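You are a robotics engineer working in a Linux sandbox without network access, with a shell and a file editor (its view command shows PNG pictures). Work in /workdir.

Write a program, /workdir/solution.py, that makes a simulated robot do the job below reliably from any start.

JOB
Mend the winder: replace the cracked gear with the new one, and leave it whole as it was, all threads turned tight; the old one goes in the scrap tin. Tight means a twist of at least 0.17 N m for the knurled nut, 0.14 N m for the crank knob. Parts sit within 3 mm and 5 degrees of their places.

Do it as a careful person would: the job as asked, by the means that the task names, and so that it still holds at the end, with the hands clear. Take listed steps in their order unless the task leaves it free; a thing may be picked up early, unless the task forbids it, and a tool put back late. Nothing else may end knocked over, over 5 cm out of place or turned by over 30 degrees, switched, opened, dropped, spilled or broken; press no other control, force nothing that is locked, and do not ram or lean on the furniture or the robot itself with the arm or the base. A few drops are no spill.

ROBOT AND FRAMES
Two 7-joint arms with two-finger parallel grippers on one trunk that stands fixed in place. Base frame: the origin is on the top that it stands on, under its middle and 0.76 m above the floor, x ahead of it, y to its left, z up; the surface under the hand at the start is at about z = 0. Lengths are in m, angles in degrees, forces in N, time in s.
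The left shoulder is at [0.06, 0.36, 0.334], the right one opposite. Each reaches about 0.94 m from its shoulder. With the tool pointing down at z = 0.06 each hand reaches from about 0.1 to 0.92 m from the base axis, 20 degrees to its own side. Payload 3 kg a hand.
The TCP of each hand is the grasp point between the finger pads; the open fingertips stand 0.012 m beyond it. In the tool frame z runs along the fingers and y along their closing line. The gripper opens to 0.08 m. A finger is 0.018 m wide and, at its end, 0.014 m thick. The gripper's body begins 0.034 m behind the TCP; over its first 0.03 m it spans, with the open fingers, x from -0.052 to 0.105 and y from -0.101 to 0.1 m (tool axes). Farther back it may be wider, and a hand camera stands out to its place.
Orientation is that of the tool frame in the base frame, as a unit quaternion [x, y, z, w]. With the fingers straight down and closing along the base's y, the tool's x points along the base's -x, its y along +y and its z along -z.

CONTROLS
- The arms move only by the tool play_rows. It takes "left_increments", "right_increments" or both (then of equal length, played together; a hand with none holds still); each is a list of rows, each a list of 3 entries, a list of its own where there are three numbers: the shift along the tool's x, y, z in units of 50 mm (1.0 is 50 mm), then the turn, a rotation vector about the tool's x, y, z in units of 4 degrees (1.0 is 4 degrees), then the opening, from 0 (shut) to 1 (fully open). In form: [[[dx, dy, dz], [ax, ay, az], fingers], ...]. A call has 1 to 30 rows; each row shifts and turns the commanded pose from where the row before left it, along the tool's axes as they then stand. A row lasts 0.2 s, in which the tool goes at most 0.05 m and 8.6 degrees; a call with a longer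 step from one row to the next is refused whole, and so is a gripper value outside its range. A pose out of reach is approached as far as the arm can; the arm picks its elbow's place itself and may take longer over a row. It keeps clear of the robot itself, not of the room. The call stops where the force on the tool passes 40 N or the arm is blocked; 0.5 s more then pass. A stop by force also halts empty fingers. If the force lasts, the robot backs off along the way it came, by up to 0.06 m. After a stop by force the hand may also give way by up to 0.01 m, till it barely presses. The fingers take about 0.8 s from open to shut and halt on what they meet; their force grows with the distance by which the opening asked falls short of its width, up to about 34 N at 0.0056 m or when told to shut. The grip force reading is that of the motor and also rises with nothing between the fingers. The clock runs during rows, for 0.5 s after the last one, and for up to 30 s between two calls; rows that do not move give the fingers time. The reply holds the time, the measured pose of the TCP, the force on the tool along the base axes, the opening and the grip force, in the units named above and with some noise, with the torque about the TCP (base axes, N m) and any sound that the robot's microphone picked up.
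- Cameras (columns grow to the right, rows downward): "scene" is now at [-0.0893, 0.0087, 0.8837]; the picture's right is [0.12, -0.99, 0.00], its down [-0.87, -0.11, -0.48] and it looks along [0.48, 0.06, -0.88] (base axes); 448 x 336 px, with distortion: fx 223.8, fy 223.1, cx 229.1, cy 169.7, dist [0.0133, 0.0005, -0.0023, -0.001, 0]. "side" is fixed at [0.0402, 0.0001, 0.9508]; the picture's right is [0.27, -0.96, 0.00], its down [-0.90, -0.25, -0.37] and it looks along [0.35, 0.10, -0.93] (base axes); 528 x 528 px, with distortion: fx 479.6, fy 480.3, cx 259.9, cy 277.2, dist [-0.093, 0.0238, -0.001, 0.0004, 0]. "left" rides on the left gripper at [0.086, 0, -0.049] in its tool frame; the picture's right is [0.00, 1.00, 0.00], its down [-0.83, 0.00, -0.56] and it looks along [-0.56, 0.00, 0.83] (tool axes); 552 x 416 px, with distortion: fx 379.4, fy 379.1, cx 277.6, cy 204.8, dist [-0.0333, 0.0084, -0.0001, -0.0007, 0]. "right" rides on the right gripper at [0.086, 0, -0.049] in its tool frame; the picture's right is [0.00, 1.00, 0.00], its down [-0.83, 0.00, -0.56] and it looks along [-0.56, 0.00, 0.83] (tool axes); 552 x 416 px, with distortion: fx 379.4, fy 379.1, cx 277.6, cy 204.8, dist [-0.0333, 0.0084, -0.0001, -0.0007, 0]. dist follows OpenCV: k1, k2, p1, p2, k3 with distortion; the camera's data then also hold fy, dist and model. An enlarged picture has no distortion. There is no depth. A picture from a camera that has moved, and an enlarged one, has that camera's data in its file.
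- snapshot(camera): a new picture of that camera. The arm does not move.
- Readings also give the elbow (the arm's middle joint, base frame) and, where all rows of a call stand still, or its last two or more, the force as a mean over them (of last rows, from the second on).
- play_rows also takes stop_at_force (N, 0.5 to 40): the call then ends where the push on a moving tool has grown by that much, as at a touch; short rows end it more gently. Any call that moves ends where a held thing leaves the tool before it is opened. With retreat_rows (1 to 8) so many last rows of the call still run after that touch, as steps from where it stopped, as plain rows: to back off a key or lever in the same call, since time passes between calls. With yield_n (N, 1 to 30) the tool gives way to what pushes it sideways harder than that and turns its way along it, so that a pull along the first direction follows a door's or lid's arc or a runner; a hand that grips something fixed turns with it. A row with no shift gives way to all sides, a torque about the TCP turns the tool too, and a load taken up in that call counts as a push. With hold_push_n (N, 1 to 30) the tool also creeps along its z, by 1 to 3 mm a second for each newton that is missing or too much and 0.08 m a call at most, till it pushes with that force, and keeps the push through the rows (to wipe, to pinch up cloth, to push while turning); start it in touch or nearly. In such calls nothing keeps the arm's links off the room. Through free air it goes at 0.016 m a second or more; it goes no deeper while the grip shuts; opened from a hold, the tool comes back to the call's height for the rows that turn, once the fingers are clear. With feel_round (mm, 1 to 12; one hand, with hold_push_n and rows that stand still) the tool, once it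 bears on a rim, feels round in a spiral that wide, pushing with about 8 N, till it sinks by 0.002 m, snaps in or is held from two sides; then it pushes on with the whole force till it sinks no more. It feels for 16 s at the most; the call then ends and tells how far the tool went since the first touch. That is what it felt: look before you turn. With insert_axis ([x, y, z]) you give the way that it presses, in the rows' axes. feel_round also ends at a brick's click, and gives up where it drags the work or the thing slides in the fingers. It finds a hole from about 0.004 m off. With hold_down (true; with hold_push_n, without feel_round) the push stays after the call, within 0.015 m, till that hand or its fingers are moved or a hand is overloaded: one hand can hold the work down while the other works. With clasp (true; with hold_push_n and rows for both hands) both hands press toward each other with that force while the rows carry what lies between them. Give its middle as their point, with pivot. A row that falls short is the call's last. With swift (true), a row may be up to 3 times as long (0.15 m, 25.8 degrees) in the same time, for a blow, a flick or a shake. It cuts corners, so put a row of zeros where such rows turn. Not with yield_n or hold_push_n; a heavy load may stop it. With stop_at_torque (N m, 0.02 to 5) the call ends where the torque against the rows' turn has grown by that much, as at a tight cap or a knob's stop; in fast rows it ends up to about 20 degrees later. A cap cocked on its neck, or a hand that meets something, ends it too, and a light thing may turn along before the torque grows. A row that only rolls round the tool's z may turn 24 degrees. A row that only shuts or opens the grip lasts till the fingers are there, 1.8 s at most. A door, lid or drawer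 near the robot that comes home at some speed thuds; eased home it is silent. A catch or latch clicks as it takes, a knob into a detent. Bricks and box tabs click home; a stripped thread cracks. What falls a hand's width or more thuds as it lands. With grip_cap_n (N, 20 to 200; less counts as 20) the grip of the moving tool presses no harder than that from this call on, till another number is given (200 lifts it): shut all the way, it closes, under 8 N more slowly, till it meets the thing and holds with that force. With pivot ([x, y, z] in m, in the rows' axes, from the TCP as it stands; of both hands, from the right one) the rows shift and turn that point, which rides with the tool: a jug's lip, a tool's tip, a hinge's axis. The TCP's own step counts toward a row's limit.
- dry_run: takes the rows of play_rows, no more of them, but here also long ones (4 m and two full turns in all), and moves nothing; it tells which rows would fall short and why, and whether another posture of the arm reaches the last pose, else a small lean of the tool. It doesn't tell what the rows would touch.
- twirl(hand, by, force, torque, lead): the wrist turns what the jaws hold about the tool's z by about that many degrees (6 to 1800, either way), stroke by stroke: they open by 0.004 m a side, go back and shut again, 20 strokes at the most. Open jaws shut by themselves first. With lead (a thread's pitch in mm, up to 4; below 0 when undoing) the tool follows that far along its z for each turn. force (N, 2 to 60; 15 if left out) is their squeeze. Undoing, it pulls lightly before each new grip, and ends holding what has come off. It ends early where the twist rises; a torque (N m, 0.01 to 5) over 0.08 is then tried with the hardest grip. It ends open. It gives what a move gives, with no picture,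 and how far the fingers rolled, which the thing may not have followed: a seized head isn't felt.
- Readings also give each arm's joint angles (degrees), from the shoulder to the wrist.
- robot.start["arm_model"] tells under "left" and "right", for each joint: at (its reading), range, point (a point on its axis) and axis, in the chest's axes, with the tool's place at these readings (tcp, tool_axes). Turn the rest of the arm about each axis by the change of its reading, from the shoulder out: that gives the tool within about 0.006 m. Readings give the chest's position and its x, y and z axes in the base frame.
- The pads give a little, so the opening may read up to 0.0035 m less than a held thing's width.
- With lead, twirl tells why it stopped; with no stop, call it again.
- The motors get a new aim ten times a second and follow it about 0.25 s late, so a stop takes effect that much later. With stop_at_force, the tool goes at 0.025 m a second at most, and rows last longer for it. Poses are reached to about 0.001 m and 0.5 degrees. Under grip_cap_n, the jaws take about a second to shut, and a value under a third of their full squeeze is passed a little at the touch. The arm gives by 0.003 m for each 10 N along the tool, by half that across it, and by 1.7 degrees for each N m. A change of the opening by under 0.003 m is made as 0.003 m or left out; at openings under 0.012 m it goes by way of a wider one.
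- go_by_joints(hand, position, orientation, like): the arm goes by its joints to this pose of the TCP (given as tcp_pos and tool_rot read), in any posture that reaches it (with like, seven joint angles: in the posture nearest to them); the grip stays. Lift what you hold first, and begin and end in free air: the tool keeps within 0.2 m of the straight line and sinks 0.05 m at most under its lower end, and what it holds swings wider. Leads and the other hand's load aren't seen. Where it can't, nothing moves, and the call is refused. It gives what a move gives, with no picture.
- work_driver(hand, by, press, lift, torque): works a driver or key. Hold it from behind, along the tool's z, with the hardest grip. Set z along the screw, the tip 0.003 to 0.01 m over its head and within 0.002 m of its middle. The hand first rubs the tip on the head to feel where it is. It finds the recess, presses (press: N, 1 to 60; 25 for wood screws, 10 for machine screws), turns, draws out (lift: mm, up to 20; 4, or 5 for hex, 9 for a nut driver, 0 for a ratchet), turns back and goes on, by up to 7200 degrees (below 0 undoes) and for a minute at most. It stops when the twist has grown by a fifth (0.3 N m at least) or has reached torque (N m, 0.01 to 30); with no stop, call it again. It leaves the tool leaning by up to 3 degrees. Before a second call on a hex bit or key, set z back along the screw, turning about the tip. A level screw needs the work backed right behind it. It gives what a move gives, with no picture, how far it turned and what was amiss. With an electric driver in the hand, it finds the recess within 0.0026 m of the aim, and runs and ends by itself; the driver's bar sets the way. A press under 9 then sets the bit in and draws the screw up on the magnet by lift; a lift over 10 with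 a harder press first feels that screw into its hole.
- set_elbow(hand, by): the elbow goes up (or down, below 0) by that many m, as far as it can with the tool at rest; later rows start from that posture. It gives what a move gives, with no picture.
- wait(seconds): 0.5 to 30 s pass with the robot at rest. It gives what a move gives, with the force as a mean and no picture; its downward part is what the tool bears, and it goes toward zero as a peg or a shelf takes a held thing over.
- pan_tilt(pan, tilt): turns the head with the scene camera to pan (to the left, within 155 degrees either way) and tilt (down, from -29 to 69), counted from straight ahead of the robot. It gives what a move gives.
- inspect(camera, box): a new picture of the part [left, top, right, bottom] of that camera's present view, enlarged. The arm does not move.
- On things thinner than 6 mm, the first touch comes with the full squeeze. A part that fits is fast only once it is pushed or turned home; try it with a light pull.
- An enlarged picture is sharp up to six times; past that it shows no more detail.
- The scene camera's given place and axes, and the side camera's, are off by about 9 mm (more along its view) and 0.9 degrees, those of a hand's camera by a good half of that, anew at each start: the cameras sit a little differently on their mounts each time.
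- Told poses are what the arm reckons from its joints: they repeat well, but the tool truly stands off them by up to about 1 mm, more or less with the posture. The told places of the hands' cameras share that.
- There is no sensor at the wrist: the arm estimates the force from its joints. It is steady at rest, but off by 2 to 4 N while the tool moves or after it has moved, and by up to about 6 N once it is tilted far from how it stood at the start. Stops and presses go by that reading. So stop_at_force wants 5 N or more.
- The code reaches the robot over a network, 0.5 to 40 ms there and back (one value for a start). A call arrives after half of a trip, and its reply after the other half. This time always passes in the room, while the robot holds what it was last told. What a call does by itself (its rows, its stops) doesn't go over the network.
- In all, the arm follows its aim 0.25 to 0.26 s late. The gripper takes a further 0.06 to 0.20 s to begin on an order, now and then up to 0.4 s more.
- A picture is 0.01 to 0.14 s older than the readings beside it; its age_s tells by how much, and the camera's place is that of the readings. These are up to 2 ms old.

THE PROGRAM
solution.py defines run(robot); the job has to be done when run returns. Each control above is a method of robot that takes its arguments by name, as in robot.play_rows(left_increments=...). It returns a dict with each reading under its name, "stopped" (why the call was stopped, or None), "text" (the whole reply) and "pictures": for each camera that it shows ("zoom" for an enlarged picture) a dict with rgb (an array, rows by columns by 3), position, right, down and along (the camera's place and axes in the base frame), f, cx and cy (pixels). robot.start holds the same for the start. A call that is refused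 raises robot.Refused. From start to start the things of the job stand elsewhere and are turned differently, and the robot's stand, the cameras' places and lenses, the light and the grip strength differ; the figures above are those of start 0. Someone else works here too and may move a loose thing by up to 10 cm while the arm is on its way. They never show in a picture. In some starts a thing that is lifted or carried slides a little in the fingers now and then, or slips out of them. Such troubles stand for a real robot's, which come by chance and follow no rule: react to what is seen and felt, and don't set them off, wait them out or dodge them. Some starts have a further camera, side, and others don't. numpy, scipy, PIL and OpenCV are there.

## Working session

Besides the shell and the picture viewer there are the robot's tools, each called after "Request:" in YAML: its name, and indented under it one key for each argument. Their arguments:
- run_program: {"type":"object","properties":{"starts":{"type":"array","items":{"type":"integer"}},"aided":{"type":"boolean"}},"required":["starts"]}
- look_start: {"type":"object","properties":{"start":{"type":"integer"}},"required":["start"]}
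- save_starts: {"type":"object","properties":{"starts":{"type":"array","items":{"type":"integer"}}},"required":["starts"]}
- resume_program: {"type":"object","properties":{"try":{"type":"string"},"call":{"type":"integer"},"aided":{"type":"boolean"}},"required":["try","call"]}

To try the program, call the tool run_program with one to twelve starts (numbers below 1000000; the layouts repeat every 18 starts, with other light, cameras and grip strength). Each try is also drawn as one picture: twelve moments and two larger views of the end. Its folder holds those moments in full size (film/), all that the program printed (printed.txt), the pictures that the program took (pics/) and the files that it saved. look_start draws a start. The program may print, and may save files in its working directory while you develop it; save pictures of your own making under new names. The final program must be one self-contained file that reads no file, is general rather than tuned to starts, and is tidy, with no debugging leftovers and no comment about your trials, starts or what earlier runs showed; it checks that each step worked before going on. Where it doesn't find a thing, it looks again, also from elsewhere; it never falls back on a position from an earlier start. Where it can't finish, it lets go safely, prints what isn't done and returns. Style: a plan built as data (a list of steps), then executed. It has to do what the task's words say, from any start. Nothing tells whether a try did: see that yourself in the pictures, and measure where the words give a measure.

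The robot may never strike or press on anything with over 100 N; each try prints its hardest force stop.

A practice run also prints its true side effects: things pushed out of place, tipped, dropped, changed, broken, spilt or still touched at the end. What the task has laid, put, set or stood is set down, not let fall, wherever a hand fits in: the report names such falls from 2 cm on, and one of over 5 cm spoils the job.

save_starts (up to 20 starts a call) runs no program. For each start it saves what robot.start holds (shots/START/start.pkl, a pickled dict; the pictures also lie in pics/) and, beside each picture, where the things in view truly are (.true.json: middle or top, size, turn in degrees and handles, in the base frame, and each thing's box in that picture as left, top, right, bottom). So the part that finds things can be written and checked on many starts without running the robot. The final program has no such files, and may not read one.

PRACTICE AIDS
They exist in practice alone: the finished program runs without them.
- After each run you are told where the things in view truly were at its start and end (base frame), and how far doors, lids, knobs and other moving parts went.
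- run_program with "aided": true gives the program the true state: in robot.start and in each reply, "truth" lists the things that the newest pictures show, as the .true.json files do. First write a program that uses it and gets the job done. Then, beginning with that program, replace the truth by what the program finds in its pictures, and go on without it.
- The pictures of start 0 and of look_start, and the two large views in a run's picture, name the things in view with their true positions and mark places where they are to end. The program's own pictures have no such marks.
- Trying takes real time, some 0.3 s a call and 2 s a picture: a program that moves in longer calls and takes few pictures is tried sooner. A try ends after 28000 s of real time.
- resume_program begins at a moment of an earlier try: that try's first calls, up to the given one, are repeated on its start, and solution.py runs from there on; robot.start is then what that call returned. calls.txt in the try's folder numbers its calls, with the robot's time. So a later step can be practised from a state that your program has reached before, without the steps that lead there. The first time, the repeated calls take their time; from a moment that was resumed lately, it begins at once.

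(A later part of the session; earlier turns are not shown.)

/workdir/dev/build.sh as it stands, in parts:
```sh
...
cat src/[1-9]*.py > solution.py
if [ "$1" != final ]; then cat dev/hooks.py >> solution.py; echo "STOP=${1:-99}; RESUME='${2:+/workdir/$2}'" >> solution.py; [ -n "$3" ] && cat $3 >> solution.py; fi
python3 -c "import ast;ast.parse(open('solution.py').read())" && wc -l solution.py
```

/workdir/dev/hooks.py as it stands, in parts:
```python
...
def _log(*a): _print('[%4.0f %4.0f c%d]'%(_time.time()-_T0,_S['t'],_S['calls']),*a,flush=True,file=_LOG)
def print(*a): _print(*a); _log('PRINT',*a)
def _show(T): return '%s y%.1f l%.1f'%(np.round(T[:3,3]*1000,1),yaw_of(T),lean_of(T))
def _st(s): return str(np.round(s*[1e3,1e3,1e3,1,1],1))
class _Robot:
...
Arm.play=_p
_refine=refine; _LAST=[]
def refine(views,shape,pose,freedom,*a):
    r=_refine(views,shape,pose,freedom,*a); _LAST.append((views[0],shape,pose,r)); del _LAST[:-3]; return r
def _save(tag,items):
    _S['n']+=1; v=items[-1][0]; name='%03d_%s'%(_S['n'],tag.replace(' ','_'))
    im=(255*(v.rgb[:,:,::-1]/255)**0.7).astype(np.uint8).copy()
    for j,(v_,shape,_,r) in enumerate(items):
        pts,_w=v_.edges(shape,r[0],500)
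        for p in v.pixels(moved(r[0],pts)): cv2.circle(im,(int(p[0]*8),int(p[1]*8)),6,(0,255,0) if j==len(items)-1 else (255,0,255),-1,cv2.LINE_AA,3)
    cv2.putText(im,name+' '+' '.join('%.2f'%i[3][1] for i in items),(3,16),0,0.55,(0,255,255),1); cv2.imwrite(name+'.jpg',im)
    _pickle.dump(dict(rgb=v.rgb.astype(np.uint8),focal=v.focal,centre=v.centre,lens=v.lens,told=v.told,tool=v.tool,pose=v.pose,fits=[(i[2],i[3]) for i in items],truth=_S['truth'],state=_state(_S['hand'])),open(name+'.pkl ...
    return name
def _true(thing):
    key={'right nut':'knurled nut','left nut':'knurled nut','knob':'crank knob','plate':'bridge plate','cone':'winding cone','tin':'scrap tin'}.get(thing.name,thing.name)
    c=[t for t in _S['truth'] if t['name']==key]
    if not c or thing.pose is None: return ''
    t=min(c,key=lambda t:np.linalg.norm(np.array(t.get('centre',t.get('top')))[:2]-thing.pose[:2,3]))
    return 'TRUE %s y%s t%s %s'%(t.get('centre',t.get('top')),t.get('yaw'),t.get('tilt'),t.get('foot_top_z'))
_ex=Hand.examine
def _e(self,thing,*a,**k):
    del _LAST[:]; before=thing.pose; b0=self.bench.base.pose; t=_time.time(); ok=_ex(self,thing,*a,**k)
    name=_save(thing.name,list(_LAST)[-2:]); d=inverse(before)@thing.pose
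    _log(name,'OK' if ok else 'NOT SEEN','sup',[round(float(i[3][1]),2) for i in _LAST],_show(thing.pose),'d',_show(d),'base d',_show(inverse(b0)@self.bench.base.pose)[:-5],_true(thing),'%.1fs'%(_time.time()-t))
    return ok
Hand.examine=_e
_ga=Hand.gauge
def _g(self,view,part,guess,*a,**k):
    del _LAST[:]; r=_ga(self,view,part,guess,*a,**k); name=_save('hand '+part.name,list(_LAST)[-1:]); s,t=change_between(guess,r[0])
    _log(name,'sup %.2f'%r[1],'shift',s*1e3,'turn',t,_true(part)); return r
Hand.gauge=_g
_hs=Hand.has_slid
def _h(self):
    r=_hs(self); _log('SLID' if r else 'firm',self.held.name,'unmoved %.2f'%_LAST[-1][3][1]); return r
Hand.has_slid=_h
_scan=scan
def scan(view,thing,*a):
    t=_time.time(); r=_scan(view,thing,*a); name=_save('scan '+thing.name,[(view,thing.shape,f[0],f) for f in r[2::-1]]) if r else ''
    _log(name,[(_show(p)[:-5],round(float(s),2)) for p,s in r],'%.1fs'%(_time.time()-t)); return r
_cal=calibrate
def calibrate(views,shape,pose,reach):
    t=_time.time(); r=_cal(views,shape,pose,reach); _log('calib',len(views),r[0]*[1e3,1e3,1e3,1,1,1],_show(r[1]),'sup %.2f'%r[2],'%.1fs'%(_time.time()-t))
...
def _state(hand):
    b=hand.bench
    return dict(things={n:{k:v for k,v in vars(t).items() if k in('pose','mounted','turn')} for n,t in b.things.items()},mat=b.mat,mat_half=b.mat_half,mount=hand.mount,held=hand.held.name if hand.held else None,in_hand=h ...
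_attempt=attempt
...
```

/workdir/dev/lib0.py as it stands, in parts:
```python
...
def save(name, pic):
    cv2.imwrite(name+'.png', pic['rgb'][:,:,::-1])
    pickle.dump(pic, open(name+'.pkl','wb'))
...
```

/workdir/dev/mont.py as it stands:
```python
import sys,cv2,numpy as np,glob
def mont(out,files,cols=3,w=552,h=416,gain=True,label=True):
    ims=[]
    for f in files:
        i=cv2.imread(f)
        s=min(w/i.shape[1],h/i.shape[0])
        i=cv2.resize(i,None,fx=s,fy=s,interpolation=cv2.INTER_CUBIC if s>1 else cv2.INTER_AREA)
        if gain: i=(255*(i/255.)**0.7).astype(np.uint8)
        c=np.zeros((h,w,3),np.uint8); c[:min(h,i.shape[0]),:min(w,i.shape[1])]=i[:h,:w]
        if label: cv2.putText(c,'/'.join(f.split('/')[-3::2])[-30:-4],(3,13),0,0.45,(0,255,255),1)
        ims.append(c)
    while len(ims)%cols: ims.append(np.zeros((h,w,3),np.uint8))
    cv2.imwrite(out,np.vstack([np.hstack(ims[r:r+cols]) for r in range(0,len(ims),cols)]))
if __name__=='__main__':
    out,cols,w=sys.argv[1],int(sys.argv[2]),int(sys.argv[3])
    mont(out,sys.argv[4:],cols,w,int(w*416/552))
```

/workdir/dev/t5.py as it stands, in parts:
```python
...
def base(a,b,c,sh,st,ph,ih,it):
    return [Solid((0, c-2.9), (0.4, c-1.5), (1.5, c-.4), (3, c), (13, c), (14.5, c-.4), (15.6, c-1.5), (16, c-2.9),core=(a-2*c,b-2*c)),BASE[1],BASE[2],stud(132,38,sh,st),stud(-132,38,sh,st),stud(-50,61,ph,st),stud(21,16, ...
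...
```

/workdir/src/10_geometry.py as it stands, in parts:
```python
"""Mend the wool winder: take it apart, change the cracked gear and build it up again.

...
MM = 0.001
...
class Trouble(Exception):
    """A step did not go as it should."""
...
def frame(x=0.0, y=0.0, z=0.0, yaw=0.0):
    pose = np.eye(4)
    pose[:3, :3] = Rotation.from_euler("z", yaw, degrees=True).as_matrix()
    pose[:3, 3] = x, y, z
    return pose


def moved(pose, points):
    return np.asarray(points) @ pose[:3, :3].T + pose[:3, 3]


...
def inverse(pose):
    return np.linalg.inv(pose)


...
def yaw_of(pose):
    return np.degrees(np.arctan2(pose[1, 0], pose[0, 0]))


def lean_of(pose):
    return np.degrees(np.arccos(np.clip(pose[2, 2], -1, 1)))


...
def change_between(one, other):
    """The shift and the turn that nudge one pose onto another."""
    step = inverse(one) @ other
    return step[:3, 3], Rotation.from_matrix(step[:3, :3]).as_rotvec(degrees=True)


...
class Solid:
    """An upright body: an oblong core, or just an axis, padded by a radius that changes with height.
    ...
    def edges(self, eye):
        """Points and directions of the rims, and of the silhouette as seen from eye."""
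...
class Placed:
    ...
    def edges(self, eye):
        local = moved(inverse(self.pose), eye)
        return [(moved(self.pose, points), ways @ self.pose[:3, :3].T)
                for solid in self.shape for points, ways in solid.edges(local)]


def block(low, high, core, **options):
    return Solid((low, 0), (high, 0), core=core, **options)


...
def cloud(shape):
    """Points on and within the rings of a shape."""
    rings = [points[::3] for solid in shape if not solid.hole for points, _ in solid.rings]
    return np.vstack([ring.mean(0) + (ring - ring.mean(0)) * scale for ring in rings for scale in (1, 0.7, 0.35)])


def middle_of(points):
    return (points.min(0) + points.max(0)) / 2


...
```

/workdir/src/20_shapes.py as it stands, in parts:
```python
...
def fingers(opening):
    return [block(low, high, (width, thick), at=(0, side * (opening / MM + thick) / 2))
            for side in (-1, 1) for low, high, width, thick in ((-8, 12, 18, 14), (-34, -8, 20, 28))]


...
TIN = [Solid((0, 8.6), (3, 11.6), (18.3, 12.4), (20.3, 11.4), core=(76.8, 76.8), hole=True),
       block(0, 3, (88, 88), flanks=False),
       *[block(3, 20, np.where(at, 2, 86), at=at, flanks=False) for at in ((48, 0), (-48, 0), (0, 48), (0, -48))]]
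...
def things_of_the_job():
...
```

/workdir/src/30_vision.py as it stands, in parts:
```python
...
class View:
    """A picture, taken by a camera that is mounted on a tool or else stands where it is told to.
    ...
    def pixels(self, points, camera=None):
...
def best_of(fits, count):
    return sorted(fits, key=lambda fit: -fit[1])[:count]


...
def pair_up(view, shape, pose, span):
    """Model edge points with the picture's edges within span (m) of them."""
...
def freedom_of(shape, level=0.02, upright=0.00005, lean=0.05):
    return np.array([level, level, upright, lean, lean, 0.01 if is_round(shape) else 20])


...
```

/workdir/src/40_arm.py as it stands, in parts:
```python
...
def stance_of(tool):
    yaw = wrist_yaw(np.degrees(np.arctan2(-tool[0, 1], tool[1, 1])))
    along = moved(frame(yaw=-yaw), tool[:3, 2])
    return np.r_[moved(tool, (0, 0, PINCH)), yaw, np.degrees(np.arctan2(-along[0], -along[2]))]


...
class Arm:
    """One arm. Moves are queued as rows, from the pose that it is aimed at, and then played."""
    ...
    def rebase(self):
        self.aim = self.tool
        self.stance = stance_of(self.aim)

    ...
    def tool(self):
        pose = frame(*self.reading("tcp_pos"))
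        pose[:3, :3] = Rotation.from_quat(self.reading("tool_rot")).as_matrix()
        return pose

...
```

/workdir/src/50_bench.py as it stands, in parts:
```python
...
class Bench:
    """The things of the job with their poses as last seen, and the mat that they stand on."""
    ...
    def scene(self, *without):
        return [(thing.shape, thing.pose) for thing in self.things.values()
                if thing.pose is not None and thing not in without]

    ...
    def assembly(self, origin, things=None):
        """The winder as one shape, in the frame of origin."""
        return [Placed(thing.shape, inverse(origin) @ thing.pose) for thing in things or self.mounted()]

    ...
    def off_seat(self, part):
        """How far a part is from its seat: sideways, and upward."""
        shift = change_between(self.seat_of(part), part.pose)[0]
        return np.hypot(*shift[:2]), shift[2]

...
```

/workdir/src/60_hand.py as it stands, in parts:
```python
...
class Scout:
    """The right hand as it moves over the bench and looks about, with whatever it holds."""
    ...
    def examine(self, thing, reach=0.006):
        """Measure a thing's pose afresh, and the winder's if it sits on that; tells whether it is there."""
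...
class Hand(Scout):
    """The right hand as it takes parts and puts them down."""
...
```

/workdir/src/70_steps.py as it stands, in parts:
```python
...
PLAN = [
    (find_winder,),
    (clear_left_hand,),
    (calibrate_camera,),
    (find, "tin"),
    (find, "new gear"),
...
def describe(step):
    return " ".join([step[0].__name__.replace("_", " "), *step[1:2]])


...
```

```bash
cd /workdir && python3 - <<'EOF'
s=open('dev/hooks.py').read()
a=s.index('_refine=refine; _LAST=[]')
new='''_refine=refine; _LAST=[]
def refine(view,shape,pose,freedom,*a):
    r=_refine(view,shape,pose,freedom,*a); _LAST.append((view,shape,pose,r)); del _LAST[:-8]; return r
def _save(tag,items,**more):
    _S['n']+=1; v=items[-1][0]; name='%03d_%s'%(_S['n'],tag.replace(' ','_'))
    im=(255*(v.rgb[:,:,::-1]/255)**0.7).astype(np.uint8).copy()
    for j,(v_,shape,_,r) in enumerate(items):
        pts,_w=v_.edges(shape,r[0],500)
        for p in v.pixels(moved(r[0],pts)): cv2.circle(im,(int(p[0]*8),int(p[1]*8)),6,(0,255,0) if j==len(items)-1 else (255,0,255),-1,cv2.LINE_AA,3)
    cv2.putText(im,' '.join('%.2f'%i[3][1] for i in items),(3,400),0,0.7,(0,255,255),2); cv2.imwrite(name+'.jpg',im)
    _pickle.dump(dict(rgb=v.rgb.astype(np.uint8),focal=v.focal,centre=v.centre,lens=v.lens,tool=v.tool,pose=v.pose,fits=[(i[2],i[3]) for i in items],truth=_S['truth'],state=_state(_S['hand']),**more),open(name+'.pkl','wb'))
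    return name
def _true(thing):
    key={'right nut':'knurled nut','left nut':'knurled nut','knob':'crank knob','plate':'bridge plate','cone':'winding cone','tin':'scrap tin'}.get(thing.name,thing.name)
    c=[t for t in _S['truth'] if t['name']==key]
    if not c or thing.pose is None: return ''
    t=min(c,key=lambda t:np.linalg.norm(np.array(t.get('centre',t.get('top')))[:2]-thing.pose[:2,3]))
    return 'TRUE %s y%s t%s %s'%(t.get('centre',t.get('top')),t.get('yaw'),t.get('tilt'),t.get('foot_top_z'))
_ex=Scout.examine
def _e(self,thing,*a,**k):
    del _LAST[:]; before=thing.pose; b0=self.bench.base.pose; t=_time.time(); st=_state(self); ok=_ex(self,thing,*a,**k)
    name=_save(thing.name,list(_LAST)[-2:],before=st); d=inverse(before)@thing.pose
    _log(name,'OK' if ok else 'NOT SEEN','sup',[round(float(i[3][1]),2) for i in _LAST],_show(thing.pose),'d',_show(d),'base d',_show(inverse(b0)@self.bench.base.pose)[:-5],_true(thing),'%.1fs'%(_time.time()-t))
    return ok
Scout.examine=_e
_mo=Scout.make_out
def _m(self,thing):
    del _LAST[:]; t=_time.time(); st=_state(self); ok=_mo(self,thing); items=sorted(_LAST,key=lambda i:i[3][1])
    name=_save('out '+thing.name,items[-1:],before=st)
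    _log(name,'OK' if ok else 'NOT SEEN',[(int(lean_of(i[3][0])),round(float(i[3][1]),2)) for i in items[::-1]],_show(items[-1][3][0]),'mid',middle_of(moved(items[-1][3][0],cloud(thing.shape)))*1e3,'M' if thing.mounted else 'U' if thing.upset else 'S',_true(thing),'%.1fs'%(_time.time()-t))
    return ok
Scout.make_out=_m
_ga=Hand.gauge
def _g(self,view,part,guess,*a,**k):
    del _LAST[:]; r=_ga(self,view,part,guess,*a,**k); name=_save('hand '+part.name,list(_LAST)[-1:],guess=guess); s,t=change_between(guess,r[0])
    _log(name,'sup %.2f'%r[1],'shift',s*1e3,'turn',t,_true(part)); return r
Hand.gauge=_g
_hs=Hand.has_slid
def _h(self):
    r=_hs(self); _log('SLID' if r else 'firm',self.held.name,'unmoved %.2f'%_LAST[-1][3][1]); return r
Hand.has_slid=_h
_scan=scan
def scan(view,thing,area,*a):
    t=_time.time(); r=_scan(view,thing,area,*a)
    if area[1][0]>0.05 and r:
        top=best_of(r,4); name=_save('scan '+thing.name,[(view,thing.shape,f[0],f) for f in top[2::-1]])
        _log(name,[(_show(p),round(float(s),2)) for p,s in top],_true(thing),'%.1fs'%(_time.time()-t))
    return r
_cal=calibrate
def calibrate(views,mount,shape,pose,reach):
    t=_time.time(); r=_cal(views,mount,shape,pose,reach); s,u=change_between(mount,r[0]); _log('calib',len(views),s*1e3,u,_show(r[1]),'sup %.2f'%r[2],'%.1fs'%(_time.time()-t))
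    if len(views)>4:
        for v in views:
            f=_refine(v,shape,r[1],np.array([.02,.02,.0001,.02,.02,.5])); _log('   ',_save('cal',[(v,shape,r[1],(r[1],f[1]))]),_show(inverse(r[1])@f[0]),'%.2f'%f[1])
    return r
_ft=felt_twist
def felt_twist(*a):
    r=_ft(*a); _log('TWIST %.2f'%r); return r
def _state(hand):
    b=hand.bench
    return dict(things={n:{k:v for k,v in vars(t).items() if k in('pose','mounted','turn','upset','missing')} for n,t in b.things.items()},mat=b.mat,mat_half=b.mat_half,mount=hand.mount,held=hand.held.name if hand.held else None,in_hand=hand.in_hand,as_seen=hand.as_seen,width=hand.width,stance=hand.arm.stance,aim=hand.arm.aim,opening=hand.arm.opening,calls=_S['calls'])
_attempt=attempt
def attempt(hand,step):
    _S['hand']=hand; k=PLAN.index(step); _S['step']=k
    _pickle.dump(dict(_state(hand),camera=vars(hand.camera)),open('state_%02d.pkl'%k,'wb'))
    _log('=== STEP',k,describe(step)); return _attempt(hand,step)
_sd=stand_down
def stand_down(hand): _log('=== STAND DOWN'); _sd(hand)
_run=run
def run(robot):
    robot=_Robot(robot); _S['seed']=int(abs(robot.start['right_tcp_pos'][0]*1e4+robot.start['pictures']['scene']['f']*1e3))
    if RESUME:
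        s=_pickle.load(open(RESUME,'rb')); k=int(RESUME[-6:-4]); _S['calls']=s['calls']
        cam=View.__new__(View); vars(cam).update(s['camera']); hand=Hand.__new__(Hand)
        hand.robot,hand.bench,hand.arm,hand.camera=robot,Bench(),Arm(robot,'right'),cam
        hand.mount,hand.held,hand.in_hand,hand.as_seen,hand.width=s['mount'],None,None,None,s['width']
        for n,d in s['things'].items(): vars(hand.bench.things[n]).update(d)
        hand.bench.mat,hand.bench.mat_half=s['mat'],s['mat_half']; hand.arm.opening=s['opening']
        for step in PLAN[k:STOP]:
            if not attempt(hand,step): break
        return
    del PLAN[STOP:]
    _run(robot)
'''
open('dev/hooks.py','w').write(s[:a]+new)
EOF
cat > dev/drop.py <<'EOF'

# ---- dev only: let go of carried parts on purpose, to practise the recovery
_DROP=dict(p=DROP_P if 'DROP_P' in globals() else 0.5,done=set(),rng=None)
_play2=Arm.play
def _pd(self,free=True,**o):
    hand=_S.get('hand'); D=_DROP
    if D['rng'] is None: D['rng']=np.random.default_rng(_S['seed'])
    if hand and hand.held and self is hand.arm and not o and free and len(self.rows)>5 and _sys._getframe(1).f_code.co_name=='travel' and _S['step'] not in D['done']:
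        D['done'].add(_S['step'])
        if D['rng'].random()<D['p']:
            rows=self.rows; k=int(D['rng'].integers(1,len(rows)-2)); w=float(min((hand.width+0.004)/0.08,1))
            rows=rows[:k]+[[r[0],r[1],w] for r in rows[k:k+3]]
            for i in range(0,len(rows),30): self.reply=self.robot.play_rows(right_increments=rows[i:i+30])
            _log('DROPPED',hand.held.name,'row',k,'of',len(self.rows),'at',_st(stance_of(self.tool)))
            self.rows=[]; self.rebase(); raise Trouble('dropped on purpose')
    return _play2(self,free,**o)
Arm.play=_pd
EOF
cat > dev/off.py <<'EOF'
import sys,glob,pickle,time,os
exec(''.join(open(f).read() for f in sorted(glob.glob('/workdir/src/[1-7]*.py'))))
np.set_printoptions(suppress=True,linewidth=200,precision=2)
def show(T): return '%s y%.1f l%.1f'%(np.round(T[:3,3]*1000,1),yaw_of(T),lean_of(T))
def load(f,mount=None,opening=None):
    d=pickle.load(open(f,'rb')); v=View.__new__(View); v.rgb=d['rgb'].astype(np.float32)
    v.focal,v.centre,v.lens,v.tool,v.others=d['focal'],d['centre'],d['lens'],d['tool'],[]
    v.pose=d['pose'] if mount is None else v.tool@mount
    s=d['state']; op=s['opening'] if opening is None else opening
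    if op==0: op=s.get('width') or 0.025
    v.jaws=fingers(op+MM); v.name=f; return v,d
def bench_of(s):
    b=Bench()
    for n,x in s['things'].items(): vars(b.things[n]).update(x)
    b.mat,b.mat_half=s['mat'],s['mat_half']; return b
def hand_of(v,s):
    h=Hand.__new__(Hand); h.bench=bench_of(s); h.photograph=lambda *a,**k:v; h.held=None; return h
def draw(v,items,gamma=0.7,text=''):
    im=(255*(v.rgb[:,:,::-1]/255)**gamma).astype(np.uint8).copy()
    for j,(shape,pose) in enumerate(items):
        pts,ways=v.edges(shape,pose,500)
        for p in v.pixels(moved(pose,pts)): cv2.circle(im,(int(p[0]*8),int(p[1]*8)),6,[(0,255,0),(255,0,255),(0,255,255),(255,255,0)][j%4],-1,cv2.LINE_AA,3)
    cv2.putText(im,v.name[-34:-4],(3,16),0,0.55,(0,255,255),1); cv2.putText(im,text,(3,400),0,0.7,(0,255,255),2)
    return im
def sheet(ims,out,cols=3,w=552):
    ims=[cv2.resize(i,(w,int(w*416/552)),interpolation=cv2.INTER_AREA) for i in ims]
    while len(ims)%cols: ims.append(np.zeros_like(ims[0]))
    cv2.imwrite(out,np.vstack([np.hstack(ims[r:r+cols]) for r in range(0,len(ims),cols)]))
def truth(d,name,near=None):
    key={'right nut':'knurled nut','left nut':'knurled nut','knob':'crank knob','plate':'bridge plate','cone':'winding cone','tin':'scrap tin'}.get(name,name)
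    return [(t.get('centre',t.get('top')),t.get('yaw'),t.get('tilt')) for t in d['truth'] if t['name']==key]
def old_mount(run):
    """recalibrate an old run's mount"""
    fn='/tmp/mount_%s.npy'%run
    if os.path.exists(fn): return np.load(fn)
    fs=sorted(glob.glob('/workdir/runs/%s/*_cal.pkl'%run)); v,d=load(fs[0]); m=inverse(v.tool)@v.pose
    views=[load(f,m)[0] for f in fs]; b=bench_of(d['state']); marks=[b.things[n] for n in('plate','right nut','left nut')]
    for v in views: v.others=b.scene(*marks)
    m2,pose,sup=calibrate(views,m,b.assembly(b.base.pose,marks),b.base.pose,0.006); print(run,'recal',change_between(m,m2),show(pose),sup)
    np.save(fn,m2); return m2
EOF
cat > dev/r1.py <<'EOF'
exec(open('/workdir/dev/off.py').read())
# replay every examine of an old run with the new code
run=sys.argv[1]; m=old_mount(run); things=things_of_the_job()
for f in sorted(glob.glob('/workdir/runs/%s/[0-9]*.pkl'%run)):
    name=os.path.basename(f)[4:-4].replace('_',' ')
    if name not in things: continue
    v,d=load(f,m); h=hand_of(v,d['state']); b=h.bench; t=b.things[name]; p0=t.pose; b0=b.base.pose
    if not t.mounted and name!='cracked gear': t.pose=frame(*t.pose[:2,3],b.floor,yaw_of(t.pose))
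    sups=[]; _r=refine
    def refine(*a):
        r=_r(*a); sups.append(round(float(r[1]),2)); return r
    ok=h.examine(t); refine=_r
    print(os.path.basename(f)[:-4].ljust(17),'OK ' if ok else 'NO ',sups,('base '+show(b.base.pose)[:-5]+' seat %s'%(np.array(b.off_seat(t))*1e3 if t.bearer else '') if t.mounted else show(t.pose)),'y%.1f'%yaw_of(t.pose))
EOF
(python3 dev/r1.py 021_start15 > /tmp/a.txt 2>&1 & python3 dev/r1.py 021_start17 > /tmp/b.txt 2>&1; wait); cat /tmp/a.txt; grep -E "tin|gear|recal|Err" /tmp/b.txt | head -30
```

```text
021_start15 recal (array([ 0.,  0., -0.]), array([-0.1 , -0.16,  0.24])) [355.5  80.2   8.3] y-0.2 l0.1 0.9743589743589743
011_tin           OK  [0.65] [ 446.1 -194.4    7.8] y-0.2 l0.0 y-0.2
013_new_gear      OK  [0.95] [ 295.3 -170.2    7.9] y-0.2 l0.0 y-0.2
014_cone          OK  [0.74, 0.93] base [355.   80.2   7.8] y-0.3 seat [0.2  0.61] y-0.3
017_cone          OK  [0.85] [485.9 171.6   7.9] y-0.1 l0.0 y-0.1
018_knob          OK  [0.92, 0.91] base [355.5  79.8   7.8] y-0.2 seat [ 0.07 -0.36] y-0.2
021_knob          OK  [0.86] [504.4 -91.6   7.8] y120.0 l0.0 y120.0
022_crank         OK  [0.87, 0.94] base [355.1  79.3   8. ] y-0.4 seat [0.37 0.53] y1.3
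025_crank         OK  [0.99] [479.7 -17.9   7.9] y112.4 l2.1 y112.4
026_right_nut     OK  [0.86, 0.98] base [355.4  79.5   7.9] y-0.2 seat [ 0.03 -0.01] y-0.2
029_right_nut     OK  [0.98] [469.5 -92.5   7.9] y120.1 l0.0 y120.1
030_left_nut      OK  [0.75, 0.97] base [353.7  79.2   7.9] y-0.5 seat [0.03 0.07] y-0.5
033_left_nut      OK  [0.99] [274.6  37.5   7.8] y-70.3 l0.0 y-70.3
034_plate         OK  [0.71, 1.0] base [353.5  78.9   7.8] y0.1 seat [0.59 0.28] y0.1
037_plate         OK  [0.97] [234.  182.    7.8] y-0.0 l0.0 y-0.0
038_tin           OK  [0.7] [ 445.7 -195.1    7.8] y-0.2 l0.0 y-0.2
039_cracked_gear  OK  [0.86, 0.87] base [353.6  78.5   7.9] y-0.2 seat [0.28 0.35] y0.0
042_cracked_gear  OK  [0.88] [ 445.6 -196.3   12.9] y-0.4 l0.0 y-0.4
043_idler_pin     OK  [0.85, 0.86] base [353.4  78.9   7.8] y-0.3 seat  y-0.3
044_new_gear      OK  [0.96] [ 294.9 -170.4    7.9] y-0.2 l0.0 y-0.2
047_new_gear      OK  [0.82, 0.95] base [353.6  78.6   7.8] y-0.2 seat [0.49 0.21] y-0.3
048_base          OK  [0.73] base [353.5  79.    7.8] y0.2 seat  y0.2
049_plate         OK  [0.97] [234.1 181.9   7.8] y0.1 l0.0 y0.1
052_plate         OK  [0.73, 0.99] base [353.7  78.7   7.8] y0.2 seat [0.26 0.33] y0.2
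053_left_stud     OK  [0.89, 1.0] base [353.2  78.9   7.7] y0.3 seat  y0.3
054_left_nut      OK  [0.98] [274.6  37.3   7.7] y-70.3 l0.0 y-70.3
057_left_nut      OK  [0.86, 1.0] base [352.9  79.    7.7] y0.3 seat [0.03 5.64] y0.3
058_left_nut      OK  [0.85, 1.0] base [352.8  79.    7.7] y0.3 seat [0.04 5.68] y0.3
059_left_nut      OK  [0.79, 0.97] base [353.4  78.4   7.6] y0.5 seat [0.07 0.13] y0.5
060_right_stud    OK  [0.9, 0.94] base [354.2  78.1   7.5] y0.2 seat  y0.2
061_right_nut     OK  [0.97] [469.8 -92.8   7.6] y120.1 l0.0 y120.1
064_right_nut     OK  [0.85, 0.97] base [354.   78.1   7.6] y0.3 seat [0.01 5.34] y0.3
065_right_nut     OK  [0.84, 0.99] base [354.1  78.2   7.6] y0.3 seat [0.01 5.26] y0.3
066_right_nut     OK  [0.86, 0.99] base [354.   77.3   7.6] y0.3 seat [ 0.02 -0.01] y0.3
067_large_gear    OK  [0.85, 0.8] base [353.8  77.4   7.8] y0.2 seat  y0.3
068_crank         OK  [0.99] [480.1 -18.6   7.7] y112.4 l2.0 y112.4
071_crank         OK  [0.54, 0.96] base [353.4  77.1   7.8] y0.2 seat [0.82 0.8 ] y6.6
072_crank_pin     OK  [0.65, 0.93] base [353.5  76.9   7.7] y0.3 seat  y0.3
073_knob          OK  [0.88] [504.5 -92.6   7.7] y120.0 l0.0 y120.0
077_knob          OK  [0.87] [503.6 -94.3   7.7] y119.6 l0.0 y119.6
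078_crank_pin     OK  [0.66, 0.98] base [353.6  76.7   7.8] y0.4 seat  y0.4
079_knob          OK  [0.89] [503.5 -94.3   7.8] y119.6 l0.0 y119.6
082_knob          OK  [0.66, 0.72] base [353.2  76.3   7.8] y0.5 seat [0.08 5.18] y0.5
083_knob          OK  [0.64, 0.74] base [353.7  76.3   7.8] y0.4 seat [0.07 5.26] y0.4
084_knob          OK  [0.89, 0.93] base [353.7  75.7   7.8] y0.2 seat [ 0.02 -0.18] y0.2
085_small_gear    OK  [0.77, 0.81] base [353.1  76.    7.8] y0.1 seat  y2.2
086_cone          OK  [0.84] [486.  169.9   7.8] y-0.1 l0.0 y-0.1
089_cone          OK  [0.65, 0.93] base [352.8  75.9   7.8] y0.1 seat [0.35 0.54] y2.1
021_start17 recal (array([-0., -0., -0.]), array([-0.18,  0.32, -0.43])) [354.6  30.4   7.5] y0.2 l0.1 0.8951841359773371
011_tin           OK  [0.73] [ 445.9 -244.1    7.5] y0.3 l0.0 y0.3
013_new_gear      OK  [0.93] [ 295.2 -219.8    7.7] y0.3 l0.0 y0.3
038_tin           OK  [0.9] [ 445.9 -244.5    8.2] y0.3 l0.0 y0.3
039_cracked_gear  OK  [0.95, 0.88] base [355.5  30.2   7.9] y0.5 seat [0.05 0.14] y0.5
042_cracked_gear  OK  [0.63] [ 450.9 -244.2    9.5] y0.3 l0.0 y0.3
044_cracked_gear  NO  [0.18] [ 238.7 -239.4    7.6] y-3.3 l0.0 y-3.3
045_cracked_gear  NO  [0.25] [ 236.8 -183.7    7.6] y-0.3 l0.0 y-0.3
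047_cracked_gear  NO  [0.13] [ 245.3 -147.9    7.6] y-9.0 l0.0 y-9.0
049_cracked_gear  NO  [0.13] [314.9 256.7   7.6] y-8.4 l0.0 y-8.4
050_cracked_gear  NO  [0.09] [316.2 255.5   7.5] y-5.1 l0.0 y-5.1
054_cracked_gear  NO  [0.24] [ 274.5 -151.1    7.6] y-0.8 l0.0 y-0.8
056_cracked_gear  NO  [0.12] [332.  344.3   7.6] y1.0 l0.0 y1.0
057_cracked_gear  NO  [0.08] [273.6 283.9   7.7] y15.3 l0.0 y15.3
059_cracked_gear  NO  [0.12] [284.7 262.1   7.6] y-18.0 l0.0 y-18.0
061_cracked_gear  NO  [0.25] [ 253.  -149.6    7.6] y-14.7 l0.0 y-14.7
062_cracked_gear  NO  [0.14] [ 243.2 -179.1    7.6] y-9.6 l0.0 y-9.6
064_cracked_gear  NO  [0.14] [ 247.8 -147.7    7.6] y-12.5 l0.0 y-12.5
065_cracked_gear  NO  [0.15] [243.1 220.7   7.6] y-1.9 l0.0 y-1.9
067_cracked_gear  NO  [0.09] [292.7 303.7   7.6] y4.2 l0.0 y4.2
069_cracked_gear  NO  [0.12] [262.8 281.7   7.6] y2.8 l0.0 y2.8
070_cracked_gear  NO  [0.14] [243.2 266.7   7.6] y-7.4 l0.0 y-7.4
071_tin           OK  [0.93] [ 446.1 -244.7    8.2] y0.2 l0.0 y0.2
073_tin           OK  [0.91] [ 446.3 -244.6    8.3] y0.3 l0.0 y0.3
075_tin           OK  [0.94] [ 446.1 -244.5    8.2] y0.2 l0.0 y0.2
076_cracked_gear  NO  [0.34] [ 236.7 -183.5    7.6] y-0.6 l0.0 y-0.6
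078_tin           OK  [0.9] [ 446.1 -244.5    8.3] y0.2 l0.0 y0.2
079_cracked_gear  NO  [0.28] [ 236.5 -183.7    7.6] y-0.0 l0.0 y-0.0
081_cracked_gear  NO  [0.19] [ 246.6 -155.5    7.6] y-5.7 l0.0 y-5.7
082_cracked_gear  NO  [0.26] [ 236.2 -183.5    7.6] y-0.1 l0.0 y-0.1
```

```bash
cd /workdir && cat > dev/r2.py <<'EOF'
exec(open('/workdir/dev/off.py').read())
run=sys.argv[1]
for f in sorted(glob.glob('/workdir/runs/%s/[0-9]*.pkl'%run))[8::6]:
    d=pickle.load(open(f,'rb')); print(os.path.basename(f), [(t['name'],t.get('centre',t.get('top')),t.get('yaw')) for t in d['truth'] if t['name'] in('work board','winder base','winder','small gear','large gear')], show(d['state']['things']['base']['pose']))
print({t['name'] for t in d['truth']})
EOF
python3 dev/r2.py 021_start15; R=runs/021_start17; python3 dev/mont.py /tmp/m.png 3 552 $R/011_tin.jpg $R/042_cracked_gear.jpg $R/071_tin.jpg runs/021_start15/011_tin.jpg runs/021_start15/082_knob.jpg runs/021_start15/071_crank.jpg
```

```text
009_cal.pkl [('large gear', [0.355, 0.03, 0.047], -90.0), ('winder base', [0.355, 0.08, 0.068], -90.0), ('work board', [0.375, 0.08, 0.004], -90.0)] [353.8  79.7   9.3] y0.6 l0.0
015_hand_cone.pkl [('large gear', [0.355, 0.03, 0.047], -90.0), ('small gear', [0.355, 0.144, 0.047], -90.0), ('winder base', [0.355, 0.08, 0.068], -90.0), ('work board', [0.375, 0.08, 0.004], -90.0)] [354.9  79.4   7.8] y-0.1 l0.0
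021_knob.pkl [('large gear', [0.355, 0.029, 0.047], -90.0), ('work board', [0.375, 0.08, 0.004], -90.0), ('winder base', [0.355, 0.079, 0.068], -90.0)] [355.   79.3   7.8] y-0.0 l0.0
027_hand_right_nut.pkl [('large gear', [0.354, 0.029, 0.047], -90.0), ('winder base', [0.355, 0.079, 0.068], -90.0), ('work board', [0.375, 0.08, 0.004], -90.0)] [354.5  78.9   7.9] y0.1 l0.0
033_left_nut.pkl [('large gear', [0.354, 0.029, 0.047], -89.0), ('winder base', [0.354, 0.079, 0.068], -90.0), ('work board', [0.375, 0.079, 0.004], -90.0)] [353.5  78.5   7.8] y-0.3 l0.0
039_cracked_gear.pkl [('large gear', [0.354, 0.029, 0.047], -89.0), ('small gear', [0.353, 0.143, 0.047], -90.0), ('winder base', [0.354, 0.079, 0.068], -90.0), ('work board', [0.375, 0.079, 0.004], -90.0)] [353.5  77.9   7.9] y0.2 l0.0
045_hand_new_gear.pkl [('large gear', [0.354, 0.029, 0.047], -89.0), ('winder base', [0.354, 0.079, 0.068], -90.0), ('work board', [0.375, 0.079, 0.004], -90.0)] [353.6  78.2   7.8] y0.0 l0.0
051_hand_plate.pkl [('large gear', [0.354, 0.029, 0.047], -89.0), ('winder base', [0.354, 0.079, 0.068], -90.0), ('work board', [0.375, 0.079, 0.004], -90.0)] [353.6  78.1   7.8] y0.4 l0.0
057_left_nut.pkl [('large gear', [0.354, 0.029, 0.047], -89.0), ('winder base', [0.354, 0.079, 0.068], -90.0), ('work board', [0.375, 0.079, 0.004], -90.0)] [353.5  78.3   7.7] y0.6 l0.0
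063_hand_right_nut.pkl [('large gear', [0.354, 0.028, 0.047], -89.0), ('winder base', [0.353, 0.078, 0.068], -90.0), ('work board', [0.375, 0.079, 0.004], -90.0)] [353.4  77.6   7.6] y0.5 l0.0
069_hand_crank.pkl [('large gear', [0.354, 0.027, 0.047], -89.0), ('work board', [0.375, 0.079, 0.004], -90.0), ('winder base', [0.354, 0.077, 0.068], -90.0)] [353.2  76.6   7.6] y0.6 l0.1
075_hand_knob.pkl [('large gear', [0.353, 0.027, 0.047], -84.0), ('winder base', [0.353, 0.077, 0.068], -90.0), ('work board', [0.375, 0.079, 0.004], -90.0)] [352.7  76.4   7.6] y0.6 l0.1
081_hand_knob.pkl [('large gear', [0.353, 0.027, 0.047], -84.0), ('winder base', [0.353, 0.077, 0.068], -90.0), ('work board', [0.375, 0.079, 0.004], -90.0)] [353.1  76.5   7.7] y0.6 l0.1
087_hand_cone.pkl [('large gear', [0.353, 0.026, 0.047], -84.0), ('work board', [0.375, 0.079, 0.004], -90.0), ('winder base', [0.353, 0.076, 0.068], -90.0)] [353.   75.3   7.8] y0.6 l0.1
{'crank', 'winding cone', 'crank knob', 'large gear', 'crumpled tissue', 'winder base', 'bridge plate', 'cracked gear', 'knurled nut', 'work board', 'water bottle', 'scrap tin', 'new gear', 'winder leaflet', 'tissue pack'}
```

View /tmp/m.png

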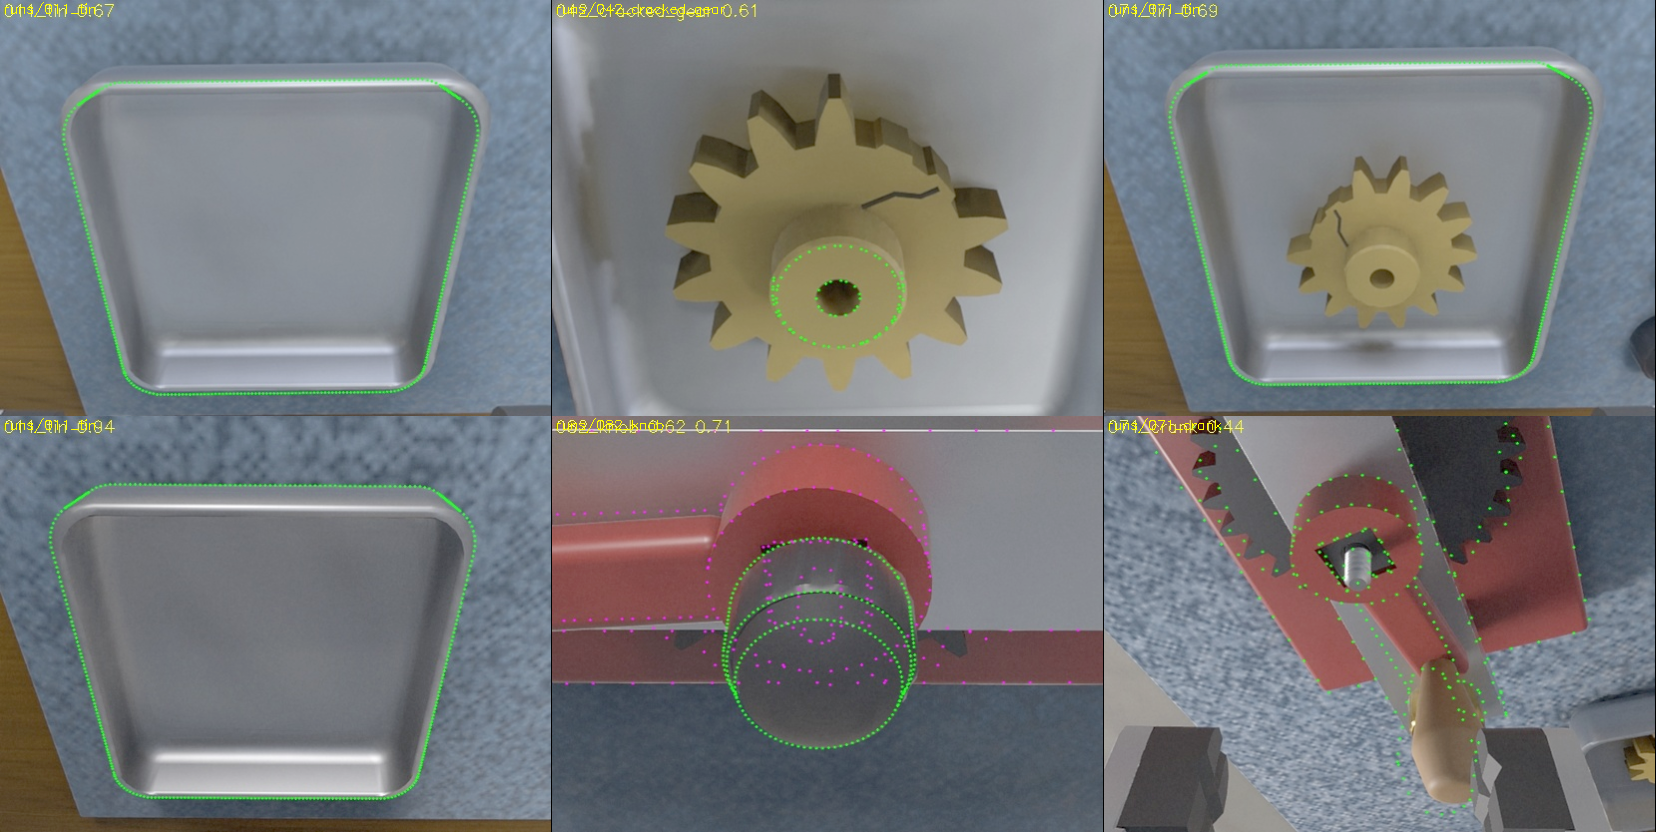

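```bash
cd /workdir && cat > dev/r3.py <<'EOF'
exec(open('/workdir/dev/off.py').read())
ims=[]
for run in sys.argv[1:]:
    m=old_mount(run)
    for f in sorted(glob.glob('/workdir/runs/%s/[0-9]*_tin.pkl'%run)):
        if 'scan' in f: continue
        v,d=load(f,m); h=hand_of(v,d['state']); b=h.bench; t=b.things['tin']
        if t.pose is None or not truth(d,'tin'): continue
        t.pose=frame(*t.pose[:2,3],b.floor,yaw_of(t.pose)); ok=h.examine(t,0.012)
        p,s=refine(v,TIN,t.pose,freedom_of(TIN),(0.4,)); p2,s2=refine(v,TIN,t.pose,freedom_of(TIN,upright=0.01))
        print(f[14:],ok,show(p),'%.2f'%s,'free',show(p2),'%.2f'%s2,truth(d,'tin'))
        ims.append(draw(v,[(TIN,p)],text='%.2f'%s)); break
    for f in sorted(glob.glob('/workdir/runs/%s/[0-9]*_cracked_gear.pkl'%run))[-1:]:
        d=pickle.load(open(f,'rb')); print([t for t in d['truth'] if t['name']=='cracked gear'])
sheet(ims,'/tmp/m.png')
EOF
for r in 1 2 3 4 6 9 10 12 13 16; do echo 021_start$r; done | xargs -P2 -I{} python3 -c "
exec(open('/workdir/dev/off.py').read()); old_mount('{}')" >/dev/null;  python3 dev/r3.py 021_start{1,2,3,4,15,17}
```

```text
021_start1/011_tin.pkl True [396.  -96.2   7.4] y0.1 l0.1 0.70 free [396.4 -96.8   6.6] y0.2 l0.1 0.82 [([0.395, -0.095, 0.012], -90.0, None), ([0.395, -0.095, 0.019], -90.0, 0)]
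[{'name': 'cracked gear', 'centre': [0.395, -0.097, 0.022], 'size': [0.055, 0.054, 0.02], 'yaw': -90.0, 'tilt': 0, 'foot_top_z': [0.012, 0.033]}]
021_start2/011_tin.pkl True [ 445.9 -144.6    8.7] y-0.1 l0.1 0.82 free [ 445.7 -144.8    9. ] y-0.1 l0.1 0.93 [([0.445, -0.145, 0.012], -90.0, None), ([0.445, -0.145, 0.019], -90.0, 0)]
[{'name': 'cracked gear', 'centre': [0.448, -0.146, 0.022], 'size': [0.055, 0.054, 0.02], 'yaw': -90.0, 'tilt': 0, 'foot_top_z': [0.012, 0.033]}]
021_start3/011_tin.pkl True [ 445.9 -195.6    8.3] y0.3 l0.1 0.71 free [ 446.3 -196.4    6.6] y0.2 l0.1 0.82 [([0.445, -0.195, 0.012], -90.0, None), ([0.445, -0.195, 0.019], -90.0, 0)]
[{'name': 'cracked gear', 'centre': [0.449, -0.192, 0.022], 'size': [0.055, 0.054, 0.02], 'yaw': -90.0, 'tilt': 0, 'foot_top_z': [0.012, 0.033]}]
021_start4/011_tin.pkl True [395.7 -94.8   8.4] y-0.1 l0.0 0.94 free [395.7 -94.8   8.3] y-0.1 l0.0 0.95 [([0.395, -0.095, 0.012], -90.0, None), ([0.395, -0.095, 0.019], -90.0, 0)]
[{'name': 'cracked gear', 'centre': [0.396, -0.094, 0.022], 'size': [0.055, 0.054, 0.02], 'yaw': -89.0, 'tilt': 0, 'foot_top_z': [0.012, 0.033]}]
021_start15/011_tin.pkl False [ 445.2 -195.7    7.7] y-0.3 l0.1 0.58 free [ 446.6 -196.3    6.3] y-0.3 l0.1 0.86 [([0.445, -0.195, 0.012], -90.0, None), ([0.445, -0.195, 0.019], -90.0, 0)]
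[{'name': 'cracked gear', 'centre': [0.446, -0.196, 0.022], 'size': [0.055, 0.054, 0.02], 'yaw': -90.0, 'tilt': 0, 'foot_top_z': [0.012, 0.033]}]
021_start17/011_tin.pkl True [ 445.9 -244.     7.5] y0.3 l0.1 0.67 free [ 446.  -243.8    7.1] y0.2 l0.1 0.70 [([0.445, -0.245, 0.012], -90.0, None), ([0.445, -0.245, 0.019], -90.0, 0)]
[{'name': 'cracked gear', 'centre': [0.45, -0.246, 0.022], 'size': [0.055, 0.054, 0.02], 'yaw': -90.0, 'tilt': 0, 'foot_top_z': [0.012, 0.033]}]
```

View /tmp/m.png

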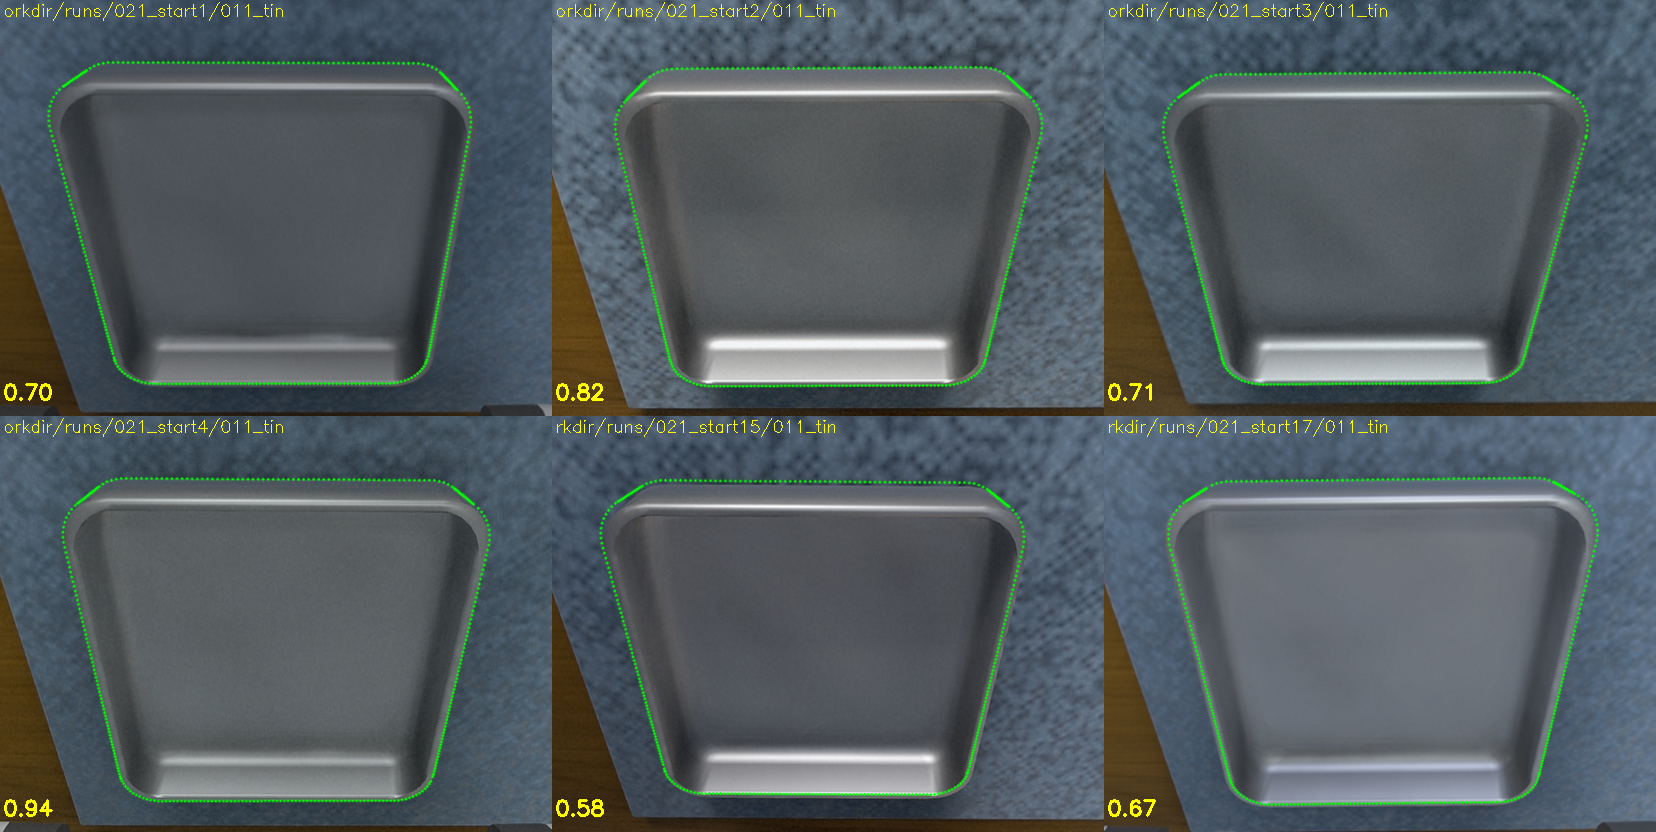

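```bash
cd /workdir && grep -h "_tin NOT SEEN" runs/021_*/log.txt runs/019_*/log.txt | sed -E 's/.*(sup \[[0-9.]+\] \[[^]]*\]).*/\1/' | head -20; cat > dev/r4.py <<'EOF'
exec(open('/workdir/dev/off.py').read())
from scipy.optimize import minimize
V=[]
for r in (1,2,3,4,6,9,10,12,13,15,16,17):
    run='021_start%d'%r; m=old_mount(run)
    for f in sorted(glob.glob('/workdir/runs/%s/[0-9]*_tin.pkl'%run)):
        if 'scan' in f: continue
        v,d=load(f,m); b=bench_of(d['state']); t=b.things['tin']; tr=truth(d,'tin')
        if t.pose is None or not tr or np.hypot(*(np.array(tr[0][0][:2])-t.pose[:2,3]))>0.01: continue
        p=frame(tr[0][0][0],tr[0][0][1],b.floor,0); V.append((v,p)); break
def tin(x):
    return [Solid((0, x[0]), (3, x[1]), (x[2], x[3]), (x[4], x[5]), core=(76.8, 76.8), hole=True), Solid((x[6]-1,x[7]),(x[6],x[7]),core=(76.8,76.8),rims=(-1,),flanks=False,hole=True),*TIN[1:2],
     *[block(3, 17, np.where(at, 1, 86), at=at, flanks=False) for at in ((49, 0), (-49, 0), (0, 49), (0, -49))]]
x=np.array([8.6,11.6,18.3,12.4,20.3,11.4,19.5,9.4])
P=[refine(v,tin(x),p,freedom_of(TIN),(1,.6,.4))[0] for v,p in V]
def sup(x): s=tin(x); return np.array([pair_up(v,s,p,0.4*MM)[-1] for (v,_),p in zip(V,P)])
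for it in range(3):
    for k in (7,6,3,5,4,2,1,0):
        c=[(sup(x+np.eye(8)[k]*d).mean(),d) for d in (np.array([-1.2,-.8,-.4,-.2,0,.2,.4,.8,1.2]))]; x[k]+=max(c)[1]
    P=[refine(v,tin(x),p,freedom_of(TIN),(1,.6,.4))[0] for (v,_),p in zip(V,P)]; print(x,sup(x))
for (v,p),q in zip(V,P): print(show(inverse(p)@q),end=' ')
sheet([draw(v,[(tin(x),p)]) for (v,_),p in list(zip(V,P))[-3:]],'/tmp/m.png')
EOF
python3 dev/r4.py
```

```text
sup [0.54] [ 346.4 -124.9    8.5]
sup [0.5] [ 346.8 -125.6    8.1]
sup [0.59] [ 451.  -245.5    5.1]
[ 9.4 10.4 18.5 12.4 20.3 11.2 19.7  9.4] [0.53 0.79 0.59 0.93 0.64 0.9  0.86 0.68 0.92 0.65 0.71 0.53]
[ 9.6  9.6 18.5 12.4 20.3 11.  20.1  9.4] [0.67 0.75 0.77 0.95 0.79 0.89 0.92 0.68 0.91 0.63 0.66 0.79]
[ 9.6  9.8 18.5 12.6 20.3 11.2 19.9  9.4] [0.67 0.79 0.81 0.92 0.8  0.91 0.9  0.71 0.92 0.76 0.72 0.77]
[ 0.1 -0.3  0.7] y0.0 l0.6 [-0.8  0.2  0.1] y-0.1 l0.1 [-0.7 -0.2  0.5] y0.2 l0.2 [ 1.2  0.2 -0.6] y-0.1 l0.2 [-0.5  0.1  0.3] y-0.1 l0.3 [ 0.8 -0.3  0. ] y0.3 l0.0 [ 0.8  0.2 -1.1] y-0.1 l0.1 [ 0.  -0.2  0.1] y-0.1 l0.3 [ 1.2  0.1 -0.2] y-0.0 l0.1 [-0.6  0.1  0.5] y-0.3 l0.2 [-0.4 -0.   0.3] y-0.6 l0.2 [0.  0.3 0.7] y0.3 l0.4 
```

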